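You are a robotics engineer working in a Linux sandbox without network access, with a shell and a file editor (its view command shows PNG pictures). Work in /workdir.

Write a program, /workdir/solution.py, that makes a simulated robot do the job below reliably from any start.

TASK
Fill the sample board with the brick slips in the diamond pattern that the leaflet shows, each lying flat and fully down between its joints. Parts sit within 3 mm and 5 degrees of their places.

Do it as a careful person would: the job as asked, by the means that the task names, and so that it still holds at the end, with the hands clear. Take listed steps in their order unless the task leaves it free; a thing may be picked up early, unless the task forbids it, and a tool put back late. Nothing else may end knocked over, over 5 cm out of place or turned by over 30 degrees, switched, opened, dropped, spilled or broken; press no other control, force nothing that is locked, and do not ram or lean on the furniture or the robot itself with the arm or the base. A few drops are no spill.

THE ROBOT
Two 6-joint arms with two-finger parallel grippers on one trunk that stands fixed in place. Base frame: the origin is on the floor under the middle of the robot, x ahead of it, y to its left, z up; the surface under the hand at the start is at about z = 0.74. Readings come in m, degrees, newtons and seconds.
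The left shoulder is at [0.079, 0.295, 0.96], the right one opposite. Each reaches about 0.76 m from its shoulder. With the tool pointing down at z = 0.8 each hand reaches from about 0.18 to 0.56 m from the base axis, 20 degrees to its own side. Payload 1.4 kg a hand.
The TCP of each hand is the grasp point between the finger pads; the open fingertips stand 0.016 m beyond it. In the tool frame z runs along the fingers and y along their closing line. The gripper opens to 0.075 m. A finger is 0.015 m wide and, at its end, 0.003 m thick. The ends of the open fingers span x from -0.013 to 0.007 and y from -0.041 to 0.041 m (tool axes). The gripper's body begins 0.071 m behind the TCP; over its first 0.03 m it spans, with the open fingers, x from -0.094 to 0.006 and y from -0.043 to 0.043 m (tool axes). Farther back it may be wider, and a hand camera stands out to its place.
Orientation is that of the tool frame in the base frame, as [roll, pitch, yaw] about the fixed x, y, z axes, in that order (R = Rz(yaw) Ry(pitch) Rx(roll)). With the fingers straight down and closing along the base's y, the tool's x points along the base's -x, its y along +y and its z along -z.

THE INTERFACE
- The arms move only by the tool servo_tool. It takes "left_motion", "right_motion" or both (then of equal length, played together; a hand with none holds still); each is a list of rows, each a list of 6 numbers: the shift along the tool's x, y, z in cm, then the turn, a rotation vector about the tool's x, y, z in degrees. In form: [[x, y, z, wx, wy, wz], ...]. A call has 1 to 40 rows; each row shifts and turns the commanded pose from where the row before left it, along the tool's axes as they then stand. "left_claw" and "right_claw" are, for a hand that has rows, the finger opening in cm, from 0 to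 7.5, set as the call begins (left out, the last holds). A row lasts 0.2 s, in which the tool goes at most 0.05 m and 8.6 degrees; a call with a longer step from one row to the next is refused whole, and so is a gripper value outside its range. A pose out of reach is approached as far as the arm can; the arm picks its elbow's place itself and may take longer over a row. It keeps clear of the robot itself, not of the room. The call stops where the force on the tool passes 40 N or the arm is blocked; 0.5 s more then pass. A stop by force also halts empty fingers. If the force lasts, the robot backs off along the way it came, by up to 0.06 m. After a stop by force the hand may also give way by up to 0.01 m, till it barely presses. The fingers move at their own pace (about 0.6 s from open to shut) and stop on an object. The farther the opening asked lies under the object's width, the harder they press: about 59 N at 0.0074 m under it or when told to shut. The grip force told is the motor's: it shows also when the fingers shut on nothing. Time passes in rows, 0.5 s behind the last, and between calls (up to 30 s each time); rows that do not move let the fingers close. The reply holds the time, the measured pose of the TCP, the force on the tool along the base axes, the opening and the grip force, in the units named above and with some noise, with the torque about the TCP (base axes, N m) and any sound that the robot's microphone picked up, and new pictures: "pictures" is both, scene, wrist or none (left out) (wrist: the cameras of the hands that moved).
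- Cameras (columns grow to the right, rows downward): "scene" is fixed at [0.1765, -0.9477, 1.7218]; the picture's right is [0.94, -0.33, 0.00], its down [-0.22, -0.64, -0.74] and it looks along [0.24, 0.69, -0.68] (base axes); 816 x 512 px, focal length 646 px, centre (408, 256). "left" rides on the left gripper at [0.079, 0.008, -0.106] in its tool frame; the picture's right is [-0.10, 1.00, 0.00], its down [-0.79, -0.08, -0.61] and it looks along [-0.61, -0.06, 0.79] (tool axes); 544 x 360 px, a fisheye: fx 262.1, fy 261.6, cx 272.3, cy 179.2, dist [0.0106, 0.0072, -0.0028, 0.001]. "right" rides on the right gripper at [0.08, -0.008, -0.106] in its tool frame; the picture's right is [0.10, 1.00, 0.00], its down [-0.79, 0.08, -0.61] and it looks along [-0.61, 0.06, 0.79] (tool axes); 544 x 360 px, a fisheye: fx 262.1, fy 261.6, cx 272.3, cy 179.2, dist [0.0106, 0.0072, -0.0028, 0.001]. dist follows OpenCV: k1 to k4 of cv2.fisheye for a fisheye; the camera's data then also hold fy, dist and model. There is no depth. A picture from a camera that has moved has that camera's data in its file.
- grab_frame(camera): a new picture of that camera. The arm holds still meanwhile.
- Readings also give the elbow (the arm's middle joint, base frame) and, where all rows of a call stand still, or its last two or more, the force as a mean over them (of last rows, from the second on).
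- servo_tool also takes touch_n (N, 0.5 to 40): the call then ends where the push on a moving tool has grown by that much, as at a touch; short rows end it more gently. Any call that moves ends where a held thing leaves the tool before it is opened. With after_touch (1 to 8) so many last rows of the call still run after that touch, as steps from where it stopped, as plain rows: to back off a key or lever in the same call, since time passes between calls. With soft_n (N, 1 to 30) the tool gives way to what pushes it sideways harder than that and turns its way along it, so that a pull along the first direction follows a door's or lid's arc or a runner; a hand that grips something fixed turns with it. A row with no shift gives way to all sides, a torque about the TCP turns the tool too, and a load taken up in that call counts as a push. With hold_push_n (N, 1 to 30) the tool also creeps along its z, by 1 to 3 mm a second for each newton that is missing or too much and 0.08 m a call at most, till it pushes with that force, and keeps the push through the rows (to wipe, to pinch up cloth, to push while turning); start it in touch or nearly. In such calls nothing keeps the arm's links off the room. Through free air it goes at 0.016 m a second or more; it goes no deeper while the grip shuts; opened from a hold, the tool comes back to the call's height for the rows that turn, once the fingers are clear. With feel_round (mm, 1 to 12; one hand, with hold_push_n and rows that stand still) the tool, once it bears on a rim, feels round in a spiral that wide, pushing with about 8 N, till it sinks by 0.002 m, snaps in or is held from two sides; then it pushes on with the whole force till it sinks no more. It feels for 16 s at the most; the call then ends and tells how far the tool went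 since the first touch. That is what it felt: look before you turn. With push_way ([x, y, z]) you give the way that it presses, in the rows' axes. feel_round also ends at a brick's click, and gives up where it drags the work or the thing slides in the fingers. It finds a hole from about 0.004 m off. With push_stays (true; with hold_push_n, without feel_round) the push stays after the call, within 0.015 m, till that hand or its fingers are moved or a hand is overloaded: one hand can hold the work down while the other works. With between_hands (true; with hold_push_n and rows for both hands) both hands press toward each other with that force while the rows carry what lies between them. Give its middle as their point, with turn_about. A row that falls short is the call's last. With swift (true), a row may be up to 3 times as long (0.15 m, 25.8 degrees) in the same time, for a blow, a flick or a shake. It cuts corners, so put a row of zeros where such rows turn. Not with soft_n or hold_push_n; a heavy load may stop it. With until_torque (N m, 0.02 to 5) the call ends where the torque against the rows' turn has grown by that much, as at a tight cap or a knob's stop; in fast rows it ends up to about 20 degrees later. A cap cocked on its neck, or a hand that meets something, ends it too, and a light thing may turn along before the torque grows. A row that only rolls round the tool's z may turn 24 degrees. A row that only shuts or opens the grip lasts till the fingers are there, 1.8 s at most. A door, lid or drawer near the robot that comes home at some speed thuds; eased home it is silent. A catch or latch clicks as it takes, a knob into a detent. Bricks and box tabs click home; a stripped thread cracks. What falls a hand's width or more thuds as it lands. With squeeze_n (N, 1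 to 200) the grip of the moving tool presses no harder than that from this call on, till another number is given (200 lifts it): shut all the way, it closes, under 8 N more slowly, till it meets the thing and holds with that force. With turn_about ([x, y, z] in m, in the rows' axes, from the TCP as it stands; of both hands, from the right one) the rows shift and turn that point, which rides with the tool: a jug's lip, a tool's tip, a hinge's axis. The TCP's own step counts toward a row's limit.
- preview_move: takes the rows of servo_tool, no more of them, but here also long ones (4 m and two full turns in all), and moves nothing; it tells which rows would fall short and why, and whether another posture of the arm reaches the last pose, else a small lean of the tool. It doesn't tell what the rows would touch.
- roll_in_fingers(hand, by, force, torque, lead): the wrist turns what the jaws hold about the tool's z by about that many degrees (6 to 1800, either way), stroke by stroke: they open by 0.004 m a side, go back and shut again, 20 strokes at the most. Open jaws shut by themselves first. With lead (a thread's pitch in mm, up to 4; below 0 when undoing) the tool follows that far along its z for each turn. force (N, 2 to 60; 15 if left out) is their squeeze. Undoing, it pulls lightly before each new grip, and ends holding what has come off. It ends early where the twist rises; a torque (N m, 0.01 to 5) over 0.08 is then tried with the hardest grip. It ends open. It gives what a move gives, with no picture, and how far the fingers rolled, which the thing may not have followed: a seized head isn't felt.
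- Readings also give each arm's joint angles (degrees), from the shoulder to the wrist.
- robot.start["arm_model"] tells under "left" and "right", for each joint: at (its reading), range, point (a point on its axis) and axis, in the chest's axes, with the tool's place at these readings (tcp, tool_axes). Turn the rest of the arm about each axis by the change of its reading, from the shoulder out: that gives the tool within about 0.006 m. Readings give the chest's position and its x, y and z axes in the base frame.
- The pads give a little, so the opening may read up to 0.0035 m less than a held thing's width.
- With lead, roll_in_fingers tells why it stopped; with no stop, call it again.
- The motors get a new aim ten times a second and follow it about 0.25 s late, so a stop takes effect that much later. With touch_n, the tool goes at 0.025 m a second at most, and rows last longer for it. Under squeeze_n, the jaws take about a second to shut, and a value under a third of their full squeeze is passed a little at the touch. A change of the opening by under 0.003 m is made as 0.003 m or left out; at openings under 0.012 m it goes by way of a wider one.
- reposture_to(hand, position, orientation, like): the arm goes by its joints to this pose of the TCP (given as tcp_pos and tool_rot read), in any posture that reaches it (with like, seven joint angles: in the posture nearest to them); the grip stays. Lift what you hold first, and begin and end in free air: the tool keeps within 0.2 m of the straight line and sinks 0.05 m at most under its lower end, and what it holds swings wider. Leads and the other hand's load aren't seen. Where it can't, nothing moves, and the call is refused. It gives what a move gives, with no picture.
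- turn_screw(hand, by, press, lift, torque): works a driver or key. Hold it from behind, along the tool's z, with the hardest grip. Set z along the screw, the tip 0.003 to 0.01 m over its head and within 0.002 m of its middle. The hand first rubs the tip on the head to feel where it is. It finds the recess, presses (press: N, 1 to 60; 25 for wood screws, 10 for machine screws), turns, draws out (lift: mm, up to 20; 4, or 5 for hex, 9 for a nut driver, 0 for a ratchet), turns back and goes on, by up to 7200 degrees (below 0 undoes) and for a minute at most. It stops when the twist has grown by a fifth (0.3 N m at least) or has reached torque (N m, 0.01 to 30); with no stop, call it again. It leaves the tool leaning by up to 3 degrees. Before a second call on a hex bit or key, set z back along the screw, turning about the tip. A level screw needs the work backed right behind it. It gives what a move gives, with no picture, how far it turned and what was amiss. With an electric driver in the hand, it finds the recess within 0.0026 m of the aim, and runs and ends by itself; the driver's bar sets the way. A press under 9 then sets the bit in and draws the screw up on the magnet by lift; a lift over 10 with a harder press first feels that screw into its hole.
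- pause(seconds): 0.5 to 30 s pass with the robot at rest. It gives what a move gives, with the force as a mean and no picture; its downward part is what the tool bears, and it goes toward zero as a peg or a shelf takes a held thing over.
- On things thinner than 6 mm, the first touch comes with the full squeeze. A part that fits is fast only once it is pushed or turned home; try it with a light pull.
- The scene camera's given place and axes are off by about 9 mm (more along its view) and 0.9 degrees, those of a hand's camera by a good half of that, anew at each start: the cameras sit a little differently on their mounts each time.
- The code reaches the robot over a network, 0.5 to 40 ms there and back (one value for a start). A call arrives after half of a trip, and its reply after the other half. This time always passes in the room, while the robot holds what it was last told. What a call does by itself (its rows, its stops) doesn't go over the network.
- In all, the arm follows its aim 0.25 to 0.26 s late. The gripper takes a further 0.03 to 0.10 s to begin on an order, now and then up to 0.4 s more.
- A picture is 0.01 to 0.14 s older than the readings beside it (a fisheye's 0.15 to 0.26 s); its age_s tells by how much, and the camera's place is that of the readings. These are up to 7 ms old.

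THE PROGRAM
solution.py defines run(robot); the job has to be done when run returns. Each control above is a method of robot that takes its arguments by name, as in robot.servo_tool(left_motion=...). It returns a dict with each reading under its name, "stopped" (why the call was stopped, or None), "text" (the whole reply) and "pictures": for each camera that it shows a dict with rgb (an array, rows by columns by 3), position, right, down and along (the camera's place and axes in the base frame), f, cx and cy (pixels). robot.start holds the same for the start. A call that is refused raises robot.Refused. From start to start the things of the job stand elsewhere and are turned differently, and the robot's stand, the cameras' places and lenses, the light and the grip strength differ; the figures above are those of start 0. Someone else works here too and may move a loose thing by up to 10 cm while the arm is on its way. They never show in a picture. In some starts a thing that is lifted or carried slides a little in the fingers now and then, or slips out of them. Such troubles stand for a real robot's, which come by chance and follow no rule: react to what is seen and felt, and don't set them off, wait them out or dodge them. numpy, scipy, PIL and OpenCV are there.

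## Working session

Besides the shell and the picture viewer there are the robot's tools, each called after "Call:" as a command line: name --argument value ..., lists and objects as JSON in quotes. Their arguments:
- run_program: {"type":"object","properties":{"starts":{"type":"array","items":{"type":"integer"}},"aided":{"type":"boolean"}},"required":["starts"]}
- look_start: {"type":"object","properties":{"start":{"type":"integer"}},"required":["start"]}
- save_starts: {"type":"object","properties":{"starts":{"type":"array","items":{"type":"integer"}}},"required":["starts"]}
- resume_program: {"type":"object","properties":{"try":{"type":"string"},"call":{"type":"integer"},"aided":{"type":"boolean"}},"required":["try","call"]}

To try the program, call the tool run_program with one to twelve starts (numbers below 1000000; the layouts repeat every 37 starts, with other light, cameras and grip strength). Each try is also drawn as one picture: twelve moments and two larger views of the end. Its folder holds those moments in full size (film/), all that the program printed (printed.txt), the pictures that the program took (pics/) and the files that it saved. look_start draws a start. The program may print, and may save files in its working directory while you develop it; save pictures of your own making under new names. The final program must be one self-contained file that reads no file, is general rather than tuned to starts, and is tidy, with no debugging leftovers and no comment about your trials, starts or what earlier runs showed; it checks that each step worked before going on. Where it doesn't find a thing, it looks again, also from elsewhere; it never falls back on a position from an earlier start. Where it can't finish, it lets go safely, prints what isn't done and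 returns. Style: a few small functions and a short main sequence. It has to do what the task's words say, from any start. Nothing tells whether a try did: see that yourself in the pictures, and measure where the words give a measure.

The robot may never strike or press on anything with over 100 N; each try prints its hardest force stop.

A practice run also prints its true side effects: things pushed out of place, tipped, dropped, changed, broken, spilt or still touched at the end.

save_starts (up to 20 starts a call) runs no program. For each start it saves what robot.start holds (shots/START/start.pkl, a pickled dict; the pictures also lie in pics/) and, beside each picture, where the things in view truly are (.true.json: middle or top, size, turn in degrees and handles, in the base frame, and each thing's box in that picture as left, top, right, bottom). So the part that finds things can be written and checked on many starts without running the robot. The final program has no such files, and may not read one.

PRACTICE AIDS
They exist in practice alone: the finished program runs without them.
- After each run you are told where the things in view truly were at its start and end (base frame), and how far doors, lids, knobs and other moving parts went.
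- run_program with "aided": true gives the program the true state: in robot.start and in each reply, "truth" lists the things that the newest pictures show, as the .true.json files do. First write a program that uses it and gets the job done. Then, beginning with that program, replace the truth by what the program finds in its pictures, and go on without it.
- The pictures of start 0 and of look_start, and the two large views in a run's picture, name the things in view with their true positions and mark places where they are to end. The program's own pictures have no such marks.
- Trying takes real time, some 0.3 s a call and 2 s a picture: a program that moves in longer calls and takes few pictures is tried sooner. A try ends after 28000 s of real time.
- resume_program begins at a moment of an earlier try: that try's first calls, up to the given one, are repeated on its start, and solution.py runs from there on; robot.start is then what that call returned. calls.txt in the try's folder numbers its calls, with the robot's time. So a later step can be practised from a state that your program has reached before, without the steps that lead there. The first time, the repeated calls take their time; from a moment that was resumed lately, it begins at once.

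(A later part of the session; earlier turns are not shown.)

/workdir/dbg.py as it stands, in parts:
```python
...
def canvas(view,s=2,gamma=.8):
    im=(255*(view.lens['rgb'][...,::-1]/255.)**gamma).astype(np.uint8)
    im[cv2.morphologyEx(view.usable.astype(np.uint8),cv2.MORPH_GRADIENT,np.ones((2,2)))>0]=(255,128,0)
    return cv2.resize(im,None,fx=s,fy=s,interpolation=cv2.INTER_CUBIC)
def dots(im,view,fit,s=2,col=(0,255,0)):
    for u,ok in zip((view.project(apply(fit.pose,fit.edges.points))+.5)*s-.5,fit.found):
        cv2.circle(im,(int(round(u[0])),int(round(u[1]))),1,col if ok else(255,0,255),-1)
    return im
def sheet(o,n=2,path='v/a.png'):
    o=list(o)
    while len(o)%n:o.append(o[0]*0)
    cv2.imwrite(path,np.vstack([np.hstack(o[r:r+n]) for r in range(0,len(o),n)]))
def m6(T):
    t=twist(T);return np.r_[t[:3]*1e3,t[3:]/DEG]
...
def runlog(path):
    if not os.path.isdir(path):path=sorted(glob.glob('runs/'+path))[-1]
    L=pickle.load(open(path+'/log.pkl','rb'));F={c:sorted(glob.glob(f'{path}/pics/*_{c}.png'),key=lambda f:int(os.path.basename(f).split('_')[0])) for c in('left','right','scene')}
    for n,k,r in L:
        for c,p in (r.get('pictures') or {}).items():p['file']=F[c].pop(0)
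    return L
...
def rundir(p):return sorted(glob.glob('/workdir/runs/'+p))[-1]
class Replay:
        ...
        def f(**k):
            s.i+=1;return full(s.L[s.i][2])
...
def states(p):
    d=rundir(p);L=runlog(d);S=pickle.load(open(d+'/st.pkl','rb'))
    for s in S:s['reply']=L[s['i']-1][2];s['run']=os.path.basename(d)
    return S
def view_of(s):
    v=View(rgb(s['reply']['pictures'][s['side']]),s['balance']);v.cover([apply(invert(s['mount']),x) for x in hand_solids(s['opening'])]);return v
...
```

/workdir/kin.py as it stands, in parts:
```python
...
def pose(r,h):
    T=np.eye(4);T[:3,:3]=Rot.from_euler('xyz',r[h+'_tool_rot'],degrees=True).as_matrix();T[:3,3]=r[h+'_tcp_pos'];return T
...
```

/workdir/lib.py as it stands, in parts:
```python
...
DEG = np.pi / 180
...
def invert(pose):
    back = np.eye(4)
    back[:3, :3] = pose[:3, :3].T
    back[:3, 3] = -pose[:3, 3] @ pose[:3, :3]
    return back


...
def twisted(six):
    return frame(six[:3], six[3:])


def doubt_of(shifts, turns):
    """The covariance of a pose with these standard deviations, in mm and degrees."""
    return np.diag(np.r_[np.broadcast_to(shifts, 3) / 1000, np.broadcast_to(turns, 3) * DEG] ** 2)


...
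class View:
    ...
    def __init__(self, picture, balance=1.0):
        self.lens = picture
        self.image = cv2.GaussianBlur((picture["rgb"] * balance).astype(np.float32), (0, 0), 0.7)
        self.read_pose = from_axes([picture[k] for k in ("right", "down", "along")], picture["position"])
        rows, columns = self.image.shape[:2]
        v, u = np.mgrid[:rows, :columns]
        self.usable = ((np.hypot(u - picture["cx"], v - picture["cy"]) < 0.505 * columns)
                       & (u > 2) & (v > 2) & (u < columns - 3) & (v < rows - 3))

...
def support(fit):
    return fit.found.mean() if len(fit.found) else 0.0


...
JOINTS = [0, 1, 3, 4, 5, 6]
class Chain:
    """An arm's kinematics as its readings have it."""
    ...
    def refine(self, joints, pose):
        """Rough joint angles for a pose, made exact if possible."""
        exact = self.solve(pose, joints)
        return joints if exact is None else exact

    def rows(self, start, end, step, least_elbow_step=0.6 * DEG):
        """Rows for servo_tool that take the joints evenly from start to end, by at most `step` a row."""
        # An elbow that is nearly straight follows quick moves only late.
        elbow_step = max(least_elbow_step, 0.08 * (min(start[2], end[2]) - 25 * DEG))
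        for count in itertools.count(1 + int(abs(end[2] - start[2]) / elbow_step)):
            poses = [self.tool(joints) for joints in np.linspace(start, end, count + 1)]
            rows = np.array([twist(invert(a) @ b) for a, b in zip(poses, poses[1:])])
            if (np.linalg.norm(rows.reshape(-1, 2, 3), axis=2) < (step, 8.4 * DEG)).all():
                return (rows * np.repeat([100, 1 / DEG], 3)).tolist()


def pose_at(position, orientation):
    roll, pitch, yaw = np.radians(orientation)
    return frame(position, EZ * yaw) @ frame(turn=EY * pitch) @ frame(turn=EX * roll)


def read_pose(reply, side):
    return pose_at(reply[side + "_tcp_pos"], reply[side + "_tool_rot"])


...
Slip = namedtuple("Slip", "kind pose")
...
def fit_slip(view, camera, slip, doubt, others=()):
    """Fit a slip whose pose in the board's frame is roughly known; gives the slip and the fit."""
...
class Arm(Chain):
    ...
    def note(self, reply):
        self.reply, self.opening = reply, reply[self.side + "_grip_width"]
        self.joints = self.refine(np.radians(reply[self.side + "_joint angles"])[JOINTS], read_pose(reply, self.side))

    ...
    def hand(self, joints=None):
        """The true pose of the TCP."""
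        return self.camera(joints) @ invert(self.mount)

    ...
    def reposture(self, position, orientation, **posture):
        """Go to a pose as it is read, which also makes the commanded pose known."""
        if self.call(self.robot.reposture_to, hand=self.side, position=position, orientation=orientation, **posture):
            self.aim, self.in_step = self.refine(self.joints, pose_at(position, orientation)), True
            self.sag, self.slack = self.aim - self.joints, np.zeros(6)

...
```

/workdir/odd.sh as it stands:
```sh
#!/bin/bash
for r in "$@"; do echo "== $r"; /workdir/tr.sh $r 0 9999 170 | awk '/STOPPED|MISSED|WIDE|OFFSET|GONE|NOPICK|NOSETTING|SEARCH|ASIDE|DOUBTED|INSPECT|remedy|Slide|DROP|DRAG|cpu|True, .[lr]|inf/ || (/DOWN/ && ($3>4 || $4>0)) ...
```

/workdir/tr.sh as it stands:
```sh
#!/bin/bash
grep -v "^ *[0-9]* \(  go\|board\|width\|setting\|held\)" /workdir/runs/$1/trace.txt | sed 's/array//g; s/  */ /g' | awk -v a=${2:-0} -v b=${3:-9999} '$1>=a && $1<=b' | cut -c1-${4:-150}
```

Call:
run_program --starts '[134,97,58,171,84,51]' --aided true

```text
start 134: the program ran to its end; ended at 1451 s after 563 calls; force stops 0; side effects: none; picture: runs/043_start134/film.png
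truly, at the start (base frame, m): red brick slip middle [0.571, -0.157, 0.75], turned -111.0 degrees; yellow brick slip middle [0.284, 0.448, 0.75], turned -93.0 degrees; red brick slip middle [0.204, -0.372, 0.75], turned -69.0 degrees; red half slip middle [0.514, -0.308, 0.75], turned -94.0 degrees; grey brick slip middle [0.282, 0.306, 0.75], turned -103.0 degrees; grey brick slip middle [0.276, -0.227, 0.75], turned -96.0 degrees; red half slip middle [0.389, 0.49, 0.75], turned -83.0 degrees; grey brick slip middle [0.287, -0.355, 0.75], turned -88.0 degrees; grey brick slip middle [0.42, -0.233, 0.75], turned -94.0 degrees; red half slip middle [0.36, -0.333, 0.75], turned -73.0 degrees; grey brick slip middle [0.557, 0.184, 0.75], turned -93.0 degrees; grey brick slip middle [0.187, -0.226, 0.75], turned -86.0 degrees; red half slip middle [0.48, 0.37, 0.75], turned -109.0 degrees; red brick slip middle [0.395, 0.331, 0.75], turned -81.0 degrees; yellow brick slip middle [0.179, 0.316, 0.75], turned -92.0 degrees; red brick slip middle [0.166, 0.483, 0.75], turned -105.0 degrees
truly, at the end (base frame, m): red brick slip middle [0.206, 0.16, 0.762], turned -90.0 degrees; yellow brick slip middle [0.444, 0.05, 0.762], turned 90.0 degrees; red brick slip middle [0.204, -0.06, 0.762], turned 90.0 degrees; red half slip middle [0.385, -0.087, 0.762], turned 90.0 degrees; grey brick slip middle [0.325, 0.16, 0.762], turned -90.0 degrees; grey brick slip middle [0.326, -0.06, 0.762], turned 90.0 degrees; red half slip middle [0.266, -0.087, 0.762], turned -90.0 degrees; grey brick slip middle [0.385, 0.105, 0.762], turned 90.0 degrees; grey brick slip middle [0.385, -0.005, 0.762], turned 91.0 degrees; red half slip middle [0.266, 0.187, 0.762], turned 90.0 degrees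; grey brick slip middle [0.266, 0.104, 0.762], turned 90.0 degrees; grey brick slip middle [0.266, -0.005, 0.762], turned 90.0 degrees; red half slip middle [0.386, 0.187, 0.762], turned 90.0 degrees; red brick slip middle [0.445, -0.06, 0.762], turned -90.0 degrees; yellow brick slip middle [0.205, 0.05, 0.762], turned 90.0 degrees; red brick slip middle [0.446, 0.16, 0.762], turned 90.0 degrees

start 97: the program ran to its end; ended at 1250 s after 522 calls; force stops 0; side effects: none; picture: runs/043_start97/film.png
truly, at the start (base frame, m): red brick slip middle [0.571, -0.157, 0.75], turned -111.0 degrees; yellow brick slip middle [0.284, 0.448, 0.75], turned -93.0 degrees; red brick slip middle [0.204, -0.372, 0.75], turned -69.0 degrees; red half slip middle [0.514, -0.308, 0.75], turned -94.0 degrees; grey brick slip middle [0.281, 0.307, 0.75], turned -103.0 degrees; grey brick slip middle [0.276, -0.227, 0.75], turned -96.0 degrees; red half slip middle [0.388, 0.49, 0.75], turned -83.0 degrees; grey brick slip middle [0.287, -0.355, 0.75], turned -88.0 degrees; grey brick slip middle [0.42, -0.233, 0.75], turned -94.0 degrees; red half slip middle [0.36, -0.333, 0.75], turned -73.0 degrees; grey brick slip middle [0.557, 0.185, 0.75], turned -93.0 degrees; grey brick slip middle [0.187, -0.226, 0.75], turned -86.0 degrees; red half slip middle [0.48, 0.37, 0.75], turned -109.0 degrees; red brick slip middle [0.395, 0.332, 0.75], turned -81.0 degrees; yellow brick slip middle [0.178, 0.316, 0.75], turned -92.0 degrees; red brick slip middle [0.166, 0.483, 0.75], turned -105.0 degrees
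truly, at the end (base frame, m): red brick slip middle [0.205, 0.16, 0.762], turned -90.0 degrees; yellow brick slip middle [0.445, 0.05, 0.762], turned 90.0 degrees; red brick slip middle [0.205, -0.059, 0.762], turned 90.0 degrees; red half slip middle [0.385, -0.087, 0.762], turned 90.0 degrees; grey brick slip middle [0.384, 0.105, 0.762], turned -90.0 degrees; grey brick slip middle [0.324, 0.159, 0.762], turned -90.0 degrees; red half slip middle [0.265, -0.088, 0.762], turned -89.0 degrees; grey brick slip middle [0.325, -0.059, 0.762], turned 90.0 degrees; grey brick slip middle [0.385, -0.005, 0.762], turned 90.0 degrees; red half slip middle [0.266, 0.188, 0.762], turned 90.0 degrees; grey brick slip middle [0.265, 0.105, 0.762], turned 89.0 degrees; grey brick slip middle [0.265, -0.004, 0.762], turned 90.0 degrees; red half slip middle [0.385, 0.187, 0.762], turned 90.0 degrees; red brick slip middle [0.446, -0.059, 0.762], turned -90.0 degrees; yellow brick slip middle [0.205, 0.05, 0.762], turned -90.0 degrees; red brick slip middle [0.445, 0.16, 0.762], turned 90.0 degrees

start 58: the program ran to its end; ended at 1374 s after 504 calls; force stops 0; side effects: none; picture: runs/043_start58/film.png
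truly, at the start (base frame, m): red brick slip middle [0.592, -0.297, 0.75], turned -90.0 degrees; yellow brick slip middle [0.448, 0.365, 0.75], turned -83.0 degrees; red brick slip middle [0.328, -0.44, 0.75], turned -91.0 degrees; red half slip middle [0.726, -0.406, 0.75], turned -58.0 degrees; grey brick slip middle [0.435, 0.205, 0.75], turned -94.0 degrees; grey brick slip middle [0.434, -0.331, 0.75], turned -86.0 degrees; red half slip middle [0.524, 0.393, 0.75], turned -78.0 degrees; grey brick slip middle [0.397, -0.452, 0.75], turned 94.0 degrees; grey brick slip middle [0.518, -0.317, 0.75], turned -87.0 degrees; red half slip middle [0.631, -0.447, 0.75], turned -71.0 degrees; grey brick slip middle [0.697, 0.204, 0.75], turned -88.0 degrees; grey brick slip middle [0.321, -0.314, 0.75], turned -81.0 degrees; red half slip middle [0.521, 0.32, 0.75], turned -92.0 degrees; red brick slip middle [0.551, 0.225, 0.75], turned -71.0 degrees; yellow brick slip middle [0.343, 0.216, 0.75], turned -88.0 degrees; red brick slip middle [0.36, 0.342, 0.75], turned -84.0 degrees
truly, at the end (base frame, m): red brick slip middle [0.595, -0.159, 0.762], turned 89.0 degrees; yellow brick slip middle [0.355, -0.05, 0.762], turned -90.0 degrees; red brick slip middle [0.356, -0.16, 0.762], turned -90.0 degrees; red half slip middle [0.535, 0.088, 0.762], turned -89.0 degrees; grey brick slip middle [0.475, 0.06, 0.762], turned -90.0 degrees; grey brick slip middle [0.536, 0.005, 0.762], turned -90.0 degrees; red half slip middle [0.416, -0.187, 0.762], turned -90.0 degrees; grey brick slip middle [0.476, -0.159, 0.762], turned 90.0 degrees; grey brick slip middle [0.536, -0.105, 0.762], turned -90.0 degrees; red half slip middle [0.535, -0.187, 0.762], turned -90.0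 degrees; grey brick slip middle [0.416, 0.005, 0.762], turned 90.0 degrees; grey brick slip middle [0.416, -0.105, 0.762], turned 90.0 degrees; red half slip middle [0.415, 0.087, 0.762], turned 91.0 degrees; red brick slip middle [0.596, 0.06, 0.762], turned -90.0 degrees; yellow brick slip middle [0.596, -0.049, 0.762], turned -90.0 degrees; red brick slip middle [0.355, 0.06, 0.762], turned -90.0 degrees

start 171: the program ran to its end; ended at 1460 s after 572 calls; force stops 0; side effects: none; picture: runs/043_start171/film.png
truly, at the start (base frame, m): red brick slip middle [0.571, -0.157, 0.75], turned -111.0 degrees; yellow brick slip middle [0.284, 0.448, 0.75], turned -93.0 degrees; red brick slip middle [0.204, -0.372, 0.75], turned -69.0 degrees; red half slip middle [0.514, -0.308, 0.75], turned -94.0 degrees; grey brick slip middle [0.281, 0.307, 0.75], turned -103.0 degrees; grey brick slip middle [0.276, -0.227, 0.75], turned -96.0 degrees; red half slip middle [0.388, 0.49, 0.75], turned -83.0 degrees; grey brick slip middle [0.287, -0.355, 0.75], turned -88.0 degrees; grey brick slip middle [0.42, -0.233, 0.75], turned -94.0 degrees; red half slip middle [0.36, -0.333, 0.75], turned -73.0 degrees; grey brick slip middle [0.557, 0.185, 0.75], turned -93.0 degrees; grey brick slip middle [0.187, -0.226, 0.75], turned -86.0 degrees; red half slip middle [0.48, 0.37, 0.75], turned -109.0 degrees; red brick slip middle [0.395, 0.332, 0.75], turned -81.0 degrees; yellow brick slip middle [0.178, 0.316, 0.75], turned -92.0 degrees; red brick slip middle [0.166, 0.483, 0.75], turned -105.0 degrees
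truly, at the end (base frame, m): red brick slip middle [0.205, 0.16, 0.762], turned -90.0 degrees; yellow brick slip middle [0.445, 0.05, 0.762], turned 90.0 degrees; red brick slip middle [0.205, -0.061, 0.762], turned 90.0 degrees; red half slip middle [0.384, -0.087, 0.762], turned 90.0 degrees; grey brick slip middle [0.325, 0.159, 0.762], turned -90.0 degrees; grey brick slip middle [0.324, -0.059, 0.762], turned 90.0 degrees; red half slip middle [0.264, -0.088, 0.762], turned -90.0 degrees; grey brick slip middle [0.384, 0.105, 0.762], turned 90.0 degrees; grey brick slip middle [0.385, -0.004, 0.762], turned 90.0 degrees; red half slip middle [0.265, 0.188, 0.762], turned 90.0 degrees; grey brick slip middle [0.265, 0.105, 0.762], turned -91.0 degrees; grey brick slip middle [0.265, -0.004, 0.762], turned 90.0 degrees; red half slip middle [0.386, 0.187, 0.762], turned 90.0 degrees; red brick slip middle [0.445, -0.059, 0.762], turned -90.0 degrees; yellow brick slip middle [0.205, 0.05, 0.762], turned 90.0 degrees; red brick slip middle [0.445, 0.16, 0.762], turned 90.0 degrees

start 84: the program ran to its end; ended at 1168 s after 479 calls; force stops 0; side effects: none; picture: runs/043_start84/film.png
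truly, at the start (base frame, m): red brick slip middle [0.688, -0.213, 0.75], turned -73.0 degrees; yellow brick slip middle [0.448, 0.475, 0.75], turned -97.0 degrees; red brick slip middle [0.333, -0.364, 0.75], turned -98.0 degrees; red half slip middle [0.639, -0.341, 0.75], turned -106.0 degrees; grey brick slip middle [0.435, 0.323, 0.75], turned -108.0 degrees; grey brick slip middle [0.449, -0.223, 0.75], turned -89.0 degrees; red half slip middle [0.596, 0.467, 0.75], turned -89.0 degrees; grey brick slip middle [0.435, -0.353, 0.75], turned -105.0 degrees; grey brick slip middle [0.554, -0.218, 0.75], turned -79.0 degrees; red half slip middle [0.532, -0.371, 0.75], turned 134.0 degrees; grey brick slip middle [0.608, 0.301, 0.75], turned -96.0 degrees; grey brick slip middle [0.362, -0.219, 0.75], turned -88.0 degrees; red half slip middle [0.524, 0.457, 0.75], turned -92.0 degrees; red brick slip middle [0.526, 0.305, 0.75], turned -79.0 degrees; yellow brick slip middle [0.322, 0.306, 0.75], turned -102.0 degrees; red brick slip middle [0.33, 0.48, 0.75], turned -68.0 degrees
truly, at the end (base frame, m): red brick slip middle [0.355, 0.161, 0.762], turned 90.0 degrees; yellow brick slip middle [0.595, 0.051, 0.762], turned 90.0 degrees; red brick slip middle [0.595, -0.06, 0.762], turned -90.0 degrees; red half slip middle [0.415, 0.188, 0.762], turned -90.0 degrees; grey brick slip middle [0.535, 0.105, 0.762], turned 89.0 degrees; grey brick slip middle [0.475, -0.059, 0.762], turned 90.0 degrees; red half slip middle [0.416, -0.087, 0.762], turned -90.0 degrees; grey brick slip middle [0.416, -0.004, 0.762], turned 90.0 degrees; grey brick slip middle [0.536, -0.004, 0.762], turned 90.0 degrees; red half slip middle [0.536, -0.088, 0.762], turned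 90.0 degrees; grey brick slip middle [0.475, 0.16, 0.762], turned -90.0 degrees; grey brick slip middle [0.415, 0.106, 0.762], turned -90.0 degrees; red half slip middle [0.534, 0.187, 0.762], turned -90.0 degrees; red brick slip middle [0.595, 0.161, 0.762], turned 90.0 degrees; yellow brick slip middle [0.356, 0.05, 0.762], turned -90.0 degrees; red brick slip middle [0.355, -0.059, 0.762], turned -90.0 degrees

start 51: the program ran to its end; ended at 1078 s after 498 calls; force stops 0; side effects: none; picture: runs/043_start51/film.png
truly, at the start (base frame, m): red brick slip middle [0.625, -0.1, 0.75], turned -108.0 degrees; yellow brick slip middle [0.343, 0.496, 0.75], turned -87.0 degrees; red brick slip middle [0.251, -0.323, 0.75], turned -105.0 degrees; red half slip middle [0.635, -0.204, 0.75], turned -129.0 degrees; grey brick slip middle [0.341, 0.348, 0.75], turned -90.0 degrees; grey brick slip middle [0.341, -0.172, 0.75], turned -91.0 degrees; red half slip middle [0.516, 0.493, 0.75], turned -79.0 degrees; grey brick slip middle [0.339, -0.292, 0.75], turned -81.0 degrees; grey brick slip middle [0.456, -0.153, 0.75], turned -87.0 degrees; red half slip middle [0.428, -0.267, 0.75], turned -102.0 degrees; grey brick slip middle [0.522, 0.373, 0.75], turned -99.0 degrees; grey brick slip middle [0.228, -0.163, 0.75], turned -108.0 degrees; red half slip middle [0.437, 0.518, 0.75], turned -91.0 degrees; red brick slip middle [0.42, 0.354, 0.75], turned -92.0 degrees; yellow brick slip middle [0.245, 0.354, 0.75], turned -103.0 degrees; red brick slip middle [0.264, 0.53, 0.75], turned -76.0 degrees
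truly, at the end (base frame, m): red brick slip middle [0.254, 0.211, 0.762], turned -90.0 degrees; yellow brick slip middle [0.495, 0.1, 0.762], turned 90.0 degrees; red brick slip middle [0.254, -0.009, 0.762], turned -90.0 degrees; red half slip middle [0.314, 0.238, 0.762], turned -90.0 degrees; grey brick slip middle [0.436, 0.156, 0.762], turned -90.0 degrees; grey brick slip middle [0.375, 0.21, 0.762], turned -90.0 degrees; red half slip middle [0.435, 0.238, 0.762], turned -90.0 degrees; grey brick slip middle [0.315, 0.045, 0.762], turned 90.0 degrees; grey brick slip middle [0.374, -0.011, 0.762], turned 90.0 degrees; red half slip middle [0.436, -0.037, 0.762], turned 90.0 degrees; grey brick slip middle [0.435, 0.045, 0.762], turned -90.0 degrees; grey brick slip middle [0.315, 0.156, 0.762], turned -90.0 degrees; red half slip middle [0.314, -0.038, 0.762], turned 90.0 degrees; red brick slip middle [0.496, -0.01, 0.762], turned 90.0 degrees; yellow brick slip middle [0.255, 0.1, 0.762], turned 90.0 degrees; red brick slip middle [0.496, 0.21, 0.762], turned 90.0 degrees
```

```bash
cd /workdir; ./odd.sh 043_start134 043_start97 043_start58 043_start171 043_start84 043_start51 | grep -v "ASIDE\|Slide\|DRAG" | cut -c1-190; python an50.py | grep ^043
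```

```text
== 043_start134
 91 STOPPED stopped in row 7 (left hand): the held thing left the tool; the commanded pose is now the measured one []
 92 GONE
162 DOWN 7.255 0 [-1. -0. 0.]
246 SEARCH
448 STOPPED None ["left hand out of reach, approached as far as the arm can: row 2 (row 2: the arm would meet the robot's body; short by 0.013 m and 1.0 degrees)"]
552 INSPECT
564 cpu 378.085
== 043_start97
121 DOWN 10.911 0 [ 0. -0.4 0. ]
130 DOWN 11.194 0 [ 0. -0.6 0. ]
139 DOWN 10.776 0 [ 0.1 -0.8 0. ]
144 CHOSE remedy 0.000 [ 60. -58.9 5.6 -8. 3.9 89.5] True [ 0. 17.9 0. ]
511 INSPECT
523 cpu 308.128
== 043_start58
 62 NOPICK
299 STOPPED stopped in row 7 (left hand): the arm was blocked (hand on something outside); the commanded pose is now the measured one []
336 SEARCH
493 INSPECT
505 cpu 283.232
== 043_start171
144 DOWN 7.435 0 [-1. -0. 0.]
154 DOWN 6.978 0 [-1. -0. 0.]
238 SEARCH
549 DOWN 7.134 0 [ 1. -0. 0.]
561 INSPECT
573 cpu 399.650
== 043_start84
 97 DOWN 6.809 0 [-1. 0. 0.]
170 WIDE 0.463 175 [ -5.1 4.3 -11. -4.2 -0. 1.3]
177 WIDE 0.615 179 [ -3.1 -11.1 -1.5 -0.2 -0. 0.4]
429 STOPPED stopped in row 7 (right hand): the arm was blocked (hand on something outside); the commanded pose is now the measured one []
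468 INSPECT
480 cpu 156.470
== 043_start51
172 DOWN 8.554 0 [-0. 0.2 0. ]
338 STOPPED stopped in row 6 (right hand): the arm was blocked (hand on something outside); the commanded pose is now the measured one []
352 STOPPED stopped in row 9 (right hand): the held thing left the tool; the commanded pose is now the measured one []
352 NOSETTING False
487 INSPECT
499 cpu 197.164
043_start134    453 yellow left  at [-149.  267.] way [60. 25.] finger  68 dz  -1 slip  59 Fz  9.0 Fpull  4.7  
043_start171    435 yellow left  at [-148.  266.] way [60. 25.] finger 112 dz -21 slip   8 Fz  3.8 Fpull  3.5  FELL
043_start97     412 yellow left  at [-147.  267.] way [60. 25.] finger  72 dz  -2 slip  60 Fz  8.9 Fpull  5.4  
043_start97     282 grey   right at [-144. -275.] way [65.  0.] finger  73 dz  -1 slip  60 Fz 11.7 Fpull  5.7  
043_start171    304 grey   right at [-141. -276.] way [65.  0.] finger  69 dz  -0 slip  60 Fz 10.9 Fpull  5.9  
043_start171    443 yellow left  at [-140.  267.] way [60. 25.] finger 114 dz -19 slip   4 Fz  2.7 Fpull  4.3  FELL
043_start134    315 grey   right at [-138. -277.] way [65.  0.] finger  66 dz  -1 slip  53 Fz  9.5 Fpull  5.0  
043_start171    451 yellow left  at [-136.  267.] way [65.  0.] finger  70 dz  -2 slip  57 Fz 10.2 Fpull  5.3  
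043_start97     444 red    right at [-125. -423.] way [58.  0.] finger  54 dz   0 slip  44 Fz 10.8 Fpull  5.9  
043_start134    486 red    right at [-124. -423.] way [58.  0.] finger  58 dz  -1 slip  48 Fz 10.0 Fpull  4.4  
043_start171    483 red    right at [-123. -423.] way [58.  0.] finger  58 dz  -2 slip  47 Fz  9.4 Fpull  5.2  
043_start84     438 red    right at [ 165. -286.] way [-65.   0.] finger  64 dz  -4 slip  47 Fz  7.8 Fpull  6.5  
043_start58     308 grey   left  at [175. 253.] way [-65.   0.] finger  64 dz  -4 slip  52 Fz  6.9 Fpull  4.3  
043_start171    356 grey   left  at [187. 235.] way [-41.  41.] finger  65 dz  -3 slip  54 Fz  9.5 Fpull  5.2  
043_start51     458 red    right at [ 188. -256.] way [-65.   0.] finger  64 dz  -4 slip  51 Fz  8.7 Fpull  4.4  
043_start171    348 grey   left  at [197. 179.] way [-25.  60.] finger  68 dz  -4 slip  56 Fz  7.2 Fpull  4.9  
043_start84     429 red    right at [ 212. -264.] way [-60. -25.] finger  50 dz   4 slip  52 Fz  0.1 Fpull  0.7  
043_start171    527 red    right at [ 213. -254.] way [-65.   0.] finger  63 dz  -4 slip  47 Fz  9.0 Fpull  4.6  
043_start134    526 red    right at [ 214. -249.] way [-65.   0.] finger  57 dz  -3 slip  44 Fz 10.1 Fpull  5.9  
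043_start97     485 red    right at [ 215. -249.] way [-65.   0.] finger  61 dz  -2 slip  46 Fz 10.2 Fpull  6.1  
043_start97     323 grey   left  at [220. 195.] way [ 0. 65.] finger  75 dz  -5 slip  66 Fz  7.7 Fpull  3.4  
043_start58     299 grey   left  at [223. 252.] way [-65.   0.] finger  51 dz   2 slip  48 Fz  1.0 Fpull  0.4  
043_start134    359 grey   left  at [223. 193.] way [ 0. 65.] finger  71 dz  -3 slip  66 Fz  7.4 Fpull  3.6  
043_start97     331 grey   left  at [231. 261.] way [ 0. 58.] finger  68 dz  -3 slip  61 Fz  7.9 Fpull  3.7  
043_start97     315 grey   left  at [231. 135.] way [-25.  60.] finger  70 dz  -4 slip  60 Fz  7.4 Fpull  4.0  
043_start171    340 grey   left  at [232. 135.] way [-46.  46.] finger  69 dz  -4 slip  56 Fz  8.1 Fpull  4.3  
043_start134    351 grey   left  at [232. 135.] way [-25.  60.] finger  68 dz  -4 slip  57 Fz  8.2 Fpull  4.8  
043_start51     450 red    right at [ 238. -258.] way [-65.   0.] finger  67 dz  -4 slip  50 Fz  6.3 Fpull  5.6  
043_start134    368 grey   left  at [238. 259.] way [-22.  54.] finger  60 dz  -3 slip  53 Fz  7.8 Fpull  4.6  
043_start97     477 red    right at [ 245. -207.] way [-46. -46.] finger  66 dz  -4 slip  51 Fz  7.5 Fpull  4.7  
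043_start171    519 red    right at [ 246. -207.] way [-46. -46.] finger  70 dz  -4 slip  56 Fz  9.3 Fpull  4.1  
043_start134    518 red    right at [ 246. -208.] way [-46. -46.] finger  65 dz  -2 slip  52 Fz  8.5 Fpull  6.1  
043_start58     190 half   right at [ 248. -362.] way [-60.  25.] finger  57 dz  -5 slip  44 Fz  7.1 Fpull  3.7  
043_start51     442 red    right at [ 250. -199.] way [-25. -60.] finger  67 dz  -4 slip  59 Fz  8.9 Fpull  3.2  
043_start51     338 half   right at [ 257. -305.] way [-60. -25.] finger  57 dz  -1 slip  50 Fz  0.3 Fpull  0.2  
```

```bash
cd /workdir && awk '$1>=158 && $1<=196' runs/043_start84/trace.txt | cut -c1-170; echo;  awk '$1>=50 && $1<=72' runs/043_start58/trace.txt | cut -c1-170; echo; awk '$1>=108 && $1<=152' runs/043_start97/trace.txt | cut -c1-150
```

```text
158 held False 0.925 67 [ 0.1  0.2  0.1  0.3 -0.2 -0.4]
158 board 0.769 333 [ 0.2  0.1 -0.   0.2 -0.   0. ]
159   go [ 0.8 -1.2  1.1  0.1 -0.4 -0.2] [-0.3, 0.2, -1.2]
160   go [-1.8  0.4 -2.1 -0.   0.5  0.2] [-2.8, 1.8, -0.6]
161   go [ 3.8 -1.3  3.8 -0.1 -0.8 -0.3] [2.0, -0.7, -1.9]
162   go [-1.2  0.9 -1.6 -0.1  0.1  0.3] [-1.1, -0.7, -2.8]
163   go [-1.1 -0.4 -0.9  0.1  0.2 -0.2] [-3.2, 0.4, -1.4]
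163 off [ 0.4 -1.2 12.1 -0.2  0.1 -0.2]
164   go [-0.4  0.4  3.1 -0.   0.1 -0.2] [0.8, -0.4, 0.8]
164 DOWN -0.887 0 [ 0.4  0.2  0. ]
167 board 0.855 303 [ 1.   1.3 -0.1 -0.2 -0.5  0. ]
167 CHECK grey 1 0.055 4 0.818 False 0.954 -0.067
167 CHOSE half 1 0.528 ('Carry', False, 'right', array([  53.9, -420.1,  -15.3,    0.3,    0. ,  134.4]))
170 board 0.582 158 [-4.3 -2.4 -5.2 -0.2  0.2  0.6]
170 WIDE 0.463 175 [ -5.1   4.3 -11.   -4.2  -0.    1.3]
170 scan 10 [('half', 55, -424, -15, 0, 0, 134), ('grey', -28, -278, -15, 0, 0, 91), ('grey', -42, -407, -15, 0, 0, 75)]
170 CHOSE half 1 -0.274 ('Carry', False, 'right', array([  55. , -423.8,  -15. ,   -0.1,   -0.1,  134.3]))
171   go [ 2.8  0.7  2.6 -0.1 -0.6  0.1] [-1.1, -0.3, 0.2]
172   go [-1.3  1.  -0.   0.2  0.1 -0. ] [0.6, 0.5, 0.7]
173   go [-0.4 -0.6 -0.9 -0.2  0.2 -0.1] [-0.6, 0.5, 1.3]
174   go [ 0.7 -0.3  1.2  0.2 -0.1 -0.1] [0.7, 0.2, 1.0]
175 width 0.044 54.200
177 held False 0.717 53 [ 0.1  1.2 -0.8  0.   0.   0.1]
177 board 0.540 174 [-4.  -3.2 -4.1 -0.1  0.1  0.4]
177 WIDE 0.615 179 [ -3.1 -11.1  -1.5  -0.2  -0.    0.4]
178 setting 0.000 [   1.9    0.1   14.6 -121.  -120.9   12.7]
179 held True 0.962 53 [ 0.1  0.9  3.4 -3.3  0.1 -0.1]
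179 board 0.797 202 [-1.6 -0.7 -2.2 -0.4  0.2  0.3]
180   go [ 1.5  0.   0.2 -0.2 -0.5 -0.4] [-3.1, -1.1, -0.8]
181   go [ 0.1 -0.6 -3.4 -0.5  0.3 -0. ] [-2.6, -2.0, -1.3]
182   go [-1.7 -0.8  2.9  0.2 -0.2 -0.1] [3.5, 1.9, -1.1]
183 held False 0.792 53 [-0.3  0.  -1.   1.6  0.7 -0.5]
183 board 0.782 206 [ 1.4 -1.8  1.6  0.1  0.1 -0.2]
184   go [ 0.4 -0.5  1.4  0.2  0.1  0.2] [2.7, 1.0, -0.9]
185   go [ 0.8  1.3  2.6  0.1 -0.2  0. ] [2.6, 1.2, -1.0]
186   go [-0.9 -1.1 -3.1 -0.1  0.2 -0.1] [3.2, 2.1, -1.3]
187   go [ 0.2  0.1  1.   0.1 -0.1  0. ] [-0.9, 0.2, -1.6]
187 off [ 0.1 -0.2 14.  -0.1 -0.1  0. ]
188   go [ 0.   0.3  2.5  0.1 -0.1  0.2] [4.4, 1.1, 3.6]
188 DOWN -1.430 0 [-0.2 -0.   0. ]
191 board 0.810 247 [-0.9  0.4 -1.  -0.2  0.2  0.1]
191 CHECK half 1 -0.137 4 1.000 False 0.397 0.057
191 CHOSE half 1 -0.100 ('Carry', False, 'left', array([ 49.8, 404.5, -11.8,  -0.2,   0.2,  86.8]))
195 board 0.000 0 [ 0.  0.  0.  0.  0.  0.]
195 scan 10 [('half', 51, 408, -13, 0, 0, 88), ('half', 122, 417, -13, 0, 0, 92), ('red', -143, 431, -14, 0, 0, 111)]
195 CHOSE half 1 -0.901 ('Carry', False, 'left', array([ 50.6, 407.6, -13. ,  -0.1,   0.2,  87.6]))
196   go [-0.6 -1.6  1.6 -0.1 -0.1 -0.4] [1.9, 0.7, 0.4]

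 50   go [-0.5 -0.2  0.1 -0.2  0.3 -0.1] [4.1, 0.7, -1.4]
 50 off [ 0.2  0.8 13.  -0.3 -0.2 -0. ]
 51   go [ 2.1  1.2  3.6  0.3 -0.5 -0.1] [4.4, 0.8, -1.4]
 51 DOWN 0.123 0 [-1. -0.  0.]
 54 board 0.686 354 [-0.2  1.5 -0.1 -0.1  0.   0.1]
 54 CHECK yellow 0 0.000 4 1.000 False 0.529 -0.593
 54 CHOSE red 0 1.041 ('Carry', False, 'right', array([ 113.9, -246.7,  -13.1,   -0.2,   -0. ,   90. ]))
 56 board 0.929 28 [ 0.2 -3.2 -2.5 -0.3 -0.1 -0. ]
 56 scan 15 [('red', 117, -250, -15, 0, 0, 90), ('grey', -41, -285, -14, -1, 0, 95), ('grey', 43, -271, -15, 0, 0, 93)]
 56 CHOSE red 0 0.487 ('Carry', False, 'right', array([ 117.3, -250.1,  -15.3,   -0.2,    0.2,   90.2]))
 57   go [ 4.3  0.5  4.5  0.2 -0.9  0. ] [-3.1, 0.9, 0.7]
 58   go [-1.8 -0.6  1.7  0.1  0.1 -0.1] [-2.2, 0.1, -1.0]
 59   go [ 0.4  0.5 -4.9 -0.1  0.1  0.1] [-3.8, 0.2, 0.3]
 60   go [-3.1 -0.6 -1.1 -0.1  0.7 -0.1] [5.5, 0.3, -0.3]
 61   go [ 6.3 -0.1 10.5 -0.2 -1.7 -0. ] [-1.7, 0.6, -0.6]
 62   go [ -8.3  -0.  -14.5   0.1   2.   -0.1] [-3.0, 0.3, -0.8]
 62 NOPICK
 67 board 0.944 124 [-2.3 -0.3 -1.8 -0.5  0.1  0.2]
 67 scan 15 [('grey', 44, -268, -12, 0, 0, 93), ('red', 114, -249, -11, 0, -1, 90), ('grey', -41, -282, -13, 0, 0, 95), ('grey', -155, -264, -14, -1, 0, 100)]
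 67 CHOSE red 0 0.791 ('Carry', False, 'right', array([ 113.5, -248.6,  -10.5,    0.3,   -0.5,   89.8]))
 70 board 0.753 81 [ 2.8 -1.2 -2.6 -0.3  0.3 -0.3]
 70 scan 15 [('red', 115, -247, -13, 0, 0, 90), ('grey', 44, -268, -14, 0, -1, 93), ('grey', -40, -283, -13, 0, 0, 95)]
 70 CHOSE red 0 0.485 ('Carry', False, 'right', array([ 114.7, -247.4,  -12.6,    0.2,   -0.2,   89.7]))
 71   go [ 1.4  0.6 -1.1  0.1 -0.2 -0.1] [-5.0, 0.1, -0.3]
 72   go [-1.5 -0.7  1.8 -0.1  0.2 -0.1] [5.5, 0.7, -0.2]

109 held False 0.929 70 [-0.7 -0.1 -1.8 -0.3  0.9 -0.1]
109 board 0.000 0 [ 0. -0.  0.  0.  0.  0.]
111 setting 0.000 [   0.3    0.1   14.8  179.7    0.2    1.5]
112 held False 0.643 70 [-4.9 -0.1 -1.7  0.8 -4.7  0.2]
112 board 0.849 305 [-1.8  0.8  1.8  0.2 -0.2  0.1]
113   go [-2.5  0.4 -1.2 -0.5 -0.1 -0.1] [1.6, 2.0, -2.4]
114   go [ 0.8 -1.6  2.4  0.1  0.1  0.2] [-0.6, 0.0, -1.4]
115   go [ 0.9  1.   1.1  0.2 -0.5 -0.2] [0.2, 0.3, -1.7]
116 held False 0.623 69 [ 0.2  0.1  0.3 -0.5 -0.5  0.1]
116 board 0.768 341 [ 0.4  0.3 -0.2  0.2 -0.1  0. ]
117   go [ 0.3 -1.1 -0.6 -0.1  0.1 -0.1] [1.3, 2.9, -2.7]
118   go [-1.1 -0.6 -0.5 -0.2  0.2  0. ] [-0.6, -1.3, -0.3]
119   go [-0.7 -0.7 -0.2 -0.1  0.1  0. ] [0.6, -0.6, -2.5]
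120   go [-0.4  0.1 -0.2 -0.1  0.   0. ] [0.7, 0.5, -1.2]
120 off [-0.1 -0.5 12.8 -0.  -0.1  0. ]
121   go [ 0.4  0.2 14.8 -0.1  0.  -0.2] [0.4, 1.7, 6.4]
121 DOWN 10.911 0 [ 0.  -0.4  0. ]
122 setting 0.000 [  -4.4    0.1   16.1 -179.9    0.4    6.7]
123 held False 0.632 68 [-0.1  0.1  0.1  0.3 -0.4 -0.3]
123 board 0.820 328 [ 0.6  0.4 -0.1 -0.  -0.1 -0.1]
124   go [ 1.   0.7  3.9  0.3 -0.2  0.1] [-0.3, 0.3, -2.0]
125   go [-0.2  0.3 -0.7 -0.2  0.1  0.1] [-0.1, -0.1, -1.5]
126   go [ 1.5  1.3  1.7  0.3 -0.1 -0.1] [1.9, 1.9, -2.2]
127 held False 0.612 67 [ 0.1 -0.   0.1 -0.1 -0.1 -0. ]
127 board 0.742 345 [ 1.3 -1.2  0.1  0.1  0.1 -0.2]
128   go [-1.8 -0.8 -2.3 -0.1  0.2 -0.1] [-1.6, 0.1, -1.5]
129   go [ 0.1 -0.8 -0.2 -0.1  0.1 -0.1] [-2.3, -1.4, -1.1]
129 off [ 0.9  0.  12.8 -0.1 -0.1 -0.1]
130   go [ 0.4  1.1 15.  -0.2 -0.1  0.1] [0.8, 2.2, 6.2]
130 DOWN 11.194 0 [ 0.  -0.6  0. ]
131 setting 0.000 [  -4.4   -0.    15.9 -179.6   -0.2    7.5]
132 held False 0.627 67 [-0.2 -0.  -0.2 -0.  -0.5  0.1]
132 board 0.783 337 [-1.   0.7 -0.   0.1 -0.1  0.1]
133   go [ 2.3  1.1  6.6  0.5 -0.5 -0. ] [2.9, 2.0, -2.6]
134   go [ 0.2  1.1  3.7  0.4 -0.2  0.1] [-0.3, -1.0, -1.4]
135   go [ 0.1 -0.8 -0.2 -0.   0.  -0.3] [-0.6, 0.3, -0.7]
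136 held False 0.618 68 [ 0.1  0.1  0.2  0.6  0.  -0.2]
136 board 0.759 352 [ 0.7 -0.7 -0.3 -0.   0.  -0.1]
137   go [-1.5 -0.6 -0.9 -0.5  0.3  0.1] [-2.5, -1.7, -1.7]
138   go [ 0.1  0.3  0.7  0.1  0.1  0.1] [1.5, 1.0, -0.8]
138 off [-0.4  0.1 13.7 -0.1  0.1  0.1]
139   go [-0.4  3.1 14.4  0.2 -0.4  0. ] [-0.4, 1.9, 5.5]
139 DOWN 10.776 0 [ 0.1 -0.8  0. ]
142 board 0.781 397 [-0.  -0.  -0.1 -0.2 -0.2  0.1]
142 CHECK grey 1 -0.055 4 0.905 True 2.605 7.882
144 board 0.933 193 [-1.9 -4.4 -2.6 -0.5  0.1 -0. ]
144 CHECK grey 1 -0.055 4 0.929 True 3.090 12.530
144 scan 13 [('grey', 60, -59, 6, -8, 4, 90), ('grey', 233, 136, -13, -1, 0, 87), ('grey', -49, -276, -12, 0, 0, 84), ('grey', -139, -275, -13, 0, 0, 
144 CHOSE remedy 0.000 [ 60.  -58.9   5.6  -8.    3.9  89.5] True [  0.   17.9   0. ]
146   go [ 0.3  0.4 -0.1  0.1 -0.3  0.1] [0.4, 0.0, 1.1]
147   go [ 0.8 -0.5 -0.  -0.  -0.  -0.1] [0.7, -0.3, 0.4]
148   go [-1.1 -0.8  0.3 -0.2  0.2  0.2] [-2.7, -1.9, 0.2]
149   go [-0.6  0.9 -1.   0.3 -0.   0.2] [-0.6, 0.7, 0.3]
150   go [ 1.2 -2.4  1.4 -0.   0.1 -0.3] [-0.8, -2.0, 0.4]
```

```bash
cd /workdir && cat > an51.py <<'EOF'
from dbg import *
import sys
np.set_printoptions(precision=2,suppress=True,linewidth=220)
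run,side,a,b=sys.argv[1],sys.argv[2],int(sys.argv[3]),int(sys.argv[4])
L=runlog(rundir(run));K=Chain(L[0][2],side);C=None;aim=None
for i,(n,k,r) in enumerate(L,1):
    if 'refused' in r or i>b:continue
    if n=='reposture_to' and k['hand']==side:C=pose_at(k['position'],k['orientation'])
    if n!='servo_tool' or side+'_motion' not in k or C is None:continue
    for x in k[side+'_motion']:C=C@twisted(np.array(x)/np.repeat([100,1/DEG],3))
    j=K.refine(np.radians(r[side+'_joint angles'])[JOINTS],read_pose(r,side));aim=K.refine(j,C)
    if i>=a:print(i,len(k[side+'_motion']),'aim',np.degrees(aim),'j',np.degrees(j),'d',np.degrees(aim-j),'t %.1f'%r['t'])
    if r['stopped']:C=None
EOF
python an51.py 043_start58 right 55 76; cat > t4.py <<'EOF'
from dbg import *
S=states('043_start97');o=[]
for s in S:
    if s['i'] in (109,112,116,127):
        v=view_of(s);held=Slip(*s['held']);cam=s['cam0'];hand=cam@invert(s['mount'])
        guess,turn=Slip(held.kind,hand@held.pose),np.kron(np.eye(2),held.pose[:3,:3])
        F=[fit_slip(v,cam,guess,turn.T@doubt_of(*sp)@turn)[1] for sp in (((3,1,1.5),(3,2,1)),((10,1,5),(3,12,1)))]
        print(s['i'],[(round(support(f),2),m6(invert(held.pose)@s['mount']@f.pose)) for f in F])
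        o.append(dots(canvas(v),v,F[0])[200:720,200:900])
sheet(o)
EOF
python t4.py
```

```text
55 34 aim [-5.14 70.49 33.32 74.25 88.05 81.73] j [-4.81 69.44 34.35 73.56 88.08 81.4 ] d [-0.33  1.05 -1.04  0.69 -0.03  0.32] t 145.2
57 9 aim [-5.48 73.03 31.33 72.1  88.5  81.09] j [-5.13 72.22 31.36 72.04 88.28 81.  ] d [-0.35  0.81 -0.03  0.07  0.21  0.09] t 150.4
58 12 aim [-5.51 71.56 34.31 70.6  88.74 81.19] j [-5.27 71.13 35.53 69.94 88.44 81.04] d [-0.24  0.42 -1.22  0.66  0.3   0.15] t 153.3
59 9 aim [-5.18 74.18 32.89 70.25 88.82 81.16] j [-5.06 73.17 34.06 69.44 88.66 81.03] d [-0.12  1.01 -1.16  0.81  0.16  0.13] t 155.6
60 8 aim [-5.49 71.72 33.91 70.7  88.41 81.15] j [-5.21 72.35 34.84 70.09 88.66 81.07] d [-0.28 -0.63 -0.93  0.61 -0.25  0.08] t 157.8
61 7 aim [-5.28 71.72 33.19 69.9  88.28 81.07] j [-5.09 71.53 33.83 69.5  88.58 81.13] d [-0.18  0.18 -0.64  0.41 -0.3  -0.05] t 159.7
62 9 aim [-5.46 74.18 34.43 70.3  88.23 80.95] j [-5.23 73.07 36.51 68.93 88.55 81.03] d [-0.23  1.11 -2.08  1.37 -0.32 -0.08] t 162.0
63 3 aim [-5.46 74.18 34.43 70.3  88.23 80.95] j [-5.25 73.58 34.44 69.99 88.56 80.93] d [-0.22  0.6  -0.    0.31 -0.34  0.02] t 163.1
64 35 aim [-5.41 76.06 17.74 84.13 88.24 80.93] j [-5.16 72.78 25.11 75.87 88.49 80.98] d [-0.25  3.28 -7.37  8.26 -0.25 -0.05] t 170.6
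65 40 aim [ 0.37 59.48 41.55 69.63 89.9   5.02] j [ 0.25 59.47 43.35 68.65 89.99  5.31] d [ 0.13  0.02 -1.79  0.98 -0.09 -0.29] t 179.5
66 19 aim [  7.16  41.74  68.63  53.77  91.55 -86.79] j [  7.1   42.05  69.56  53.27  91.64 -86.59] d [ 0.06 -0.31 -0.93  0.5  -0.1  -0.2 ] t 183.8
68 40 aim [  4.92  70.66  31.21  75.49  88.71 -88.76] j [  5.39  68.6   34.44  73.64  89.07 -88.73] d [-0.47  2.06 -3.22  1.85 -0.36 -0.03] t 200.3
69 1 aim [  4.92  70.66  31.21  75.49  88.71 -88.76] j [  5.38  68.6   34.47  73.61  89.07 -88.74] d [-0.46  2.07 -3.26  1.88 -0.36 -0.02] t 201.0
71 9 aim [  4.58  73.96  29.77  73.61  89.38 -87.75] j [  5.07  72.5   32.03  72.25  89.41 -87.87] d [-0.49  1.46 -2.27  1.37 -0.04  0.12] t 205.7
72 11 aim [  4.55  71.81  32.37  72.15  89.42 -88.13] j [  4.99  71.64  34.48  71.07  89.49 -87.96] d [-0.44  0.17 -2.11  1.08 -0.07 -0.17] t 208.4
73 8 aim [  4.74  73.98  32.88  70.89  89.24 -88.16] j [  5.01  71.31  36.83  68.74  89.4  -88.03] d [-0.27  2.66 -3.95  2.15 -0.16 -0.13] t 210.5
74 8 aim [  4.79  75.79  33.42  68.59  89.39 -88.  ] j [  5.04  73.68  36.23  67.18  89.5  -88.  ] d [-0.25  2.11 -2.81  1.42 -0.11  0.  ] t 212.6
75 3 aim [  4.79  75.79  33.42  68.59  89.39 -88.  ] j [  5.07  73.97  35.78  67.44  89.49 -87.97] d [-0.28  1.82 -2.36  1.16 -0.1  -0.03] t 213.9
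76 29 aim [  4.85  76.55  20.14  81.18  89.43 -87.95] j [  5.    73.45  26.68  77.24  89.18 -88.03] d [-0.15  3.1  -6.54  3.93  0.24  0.08] t 220.3
109 [(np.float64(0.93), array([-0.73, -0.11, -1.85, -0.31,  0.95, -0.13])), (np.float64(0.9), array([-1.01, -0.17, -2.75, -0.31,  1.76,  0.01]))]
112 [(np.float64(0.64), array([-4.89, -0.09, -1.65,  0.81, -4.72,  0.23])), (np.float64(0.65), array([-4.93, -0.11, -1.71,  0.84, -4.92,  0.22]))]
116 [(np.float64(0.62), array([ 0.24,  0.15,  0.28, -0.47, -0.5 ,  0.14])), (np.float64(0.62), array([ 0.25,  0.15,  0.36, -0.43, -0.61,  0.16]))]
127 [(np.float64(0.61), array([ 0.12, -0.04,  0.14, -0.07, -0.1 , -0.04])), (np.float64(0.61), array([ 0.12, -0.02,  0.15, -0.02, -0.11, -0.05]))]
```

View /workdir/v/a.png

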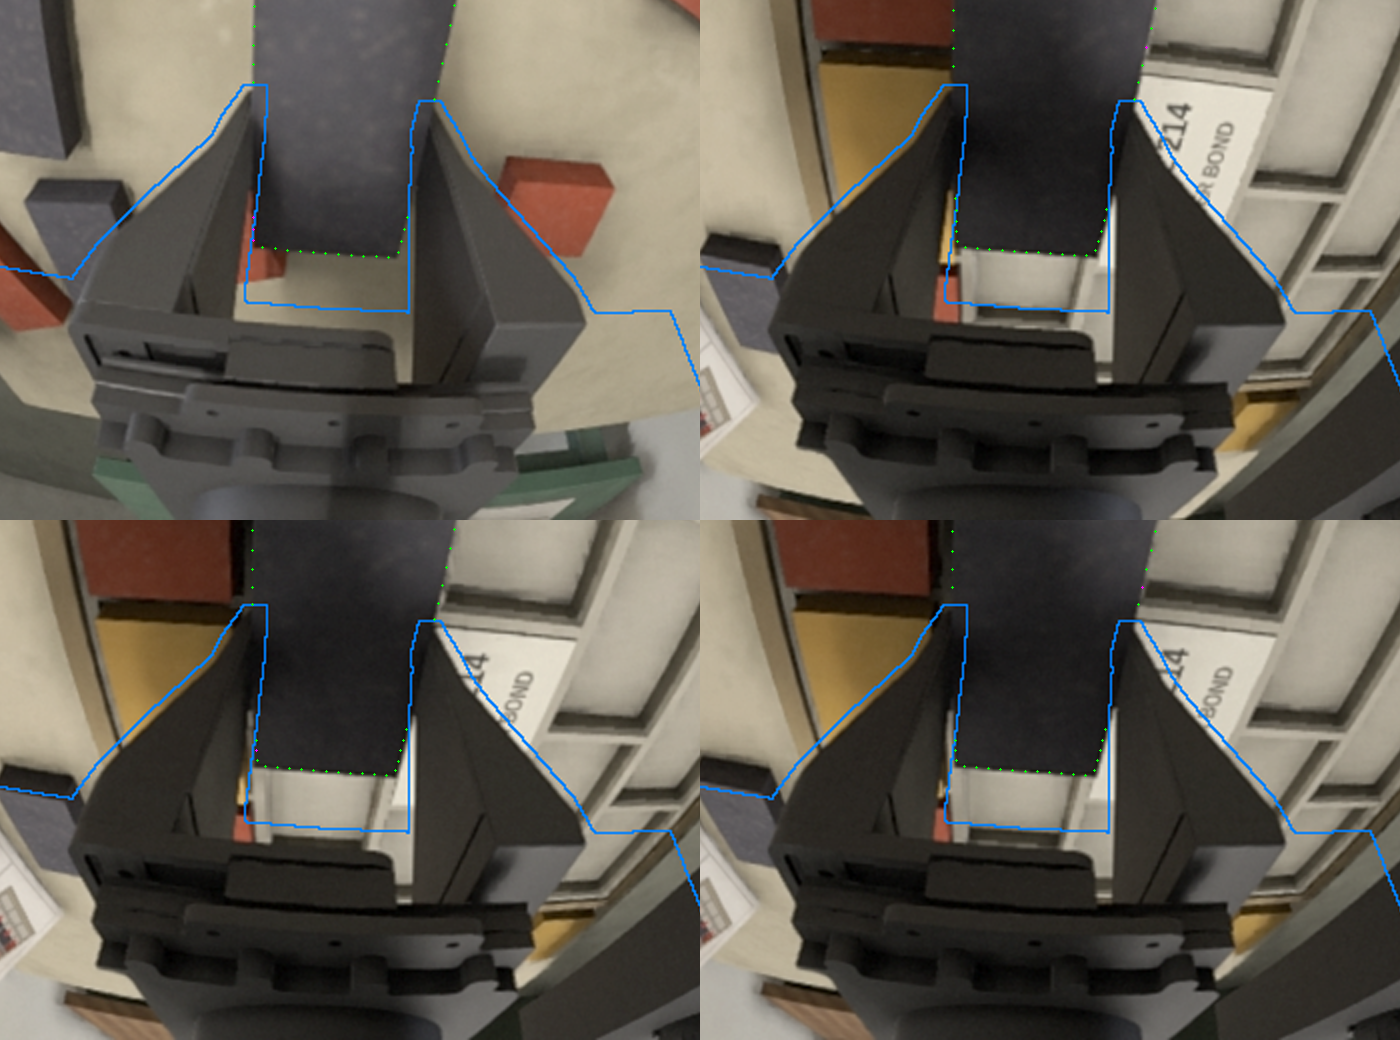

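```bash
cd /workdir && sed -i 's/\[200:720,200:900\]/[0:420,200:900]/' t4.py && python t4.py >/dev/null
```

```text
(no output)
```

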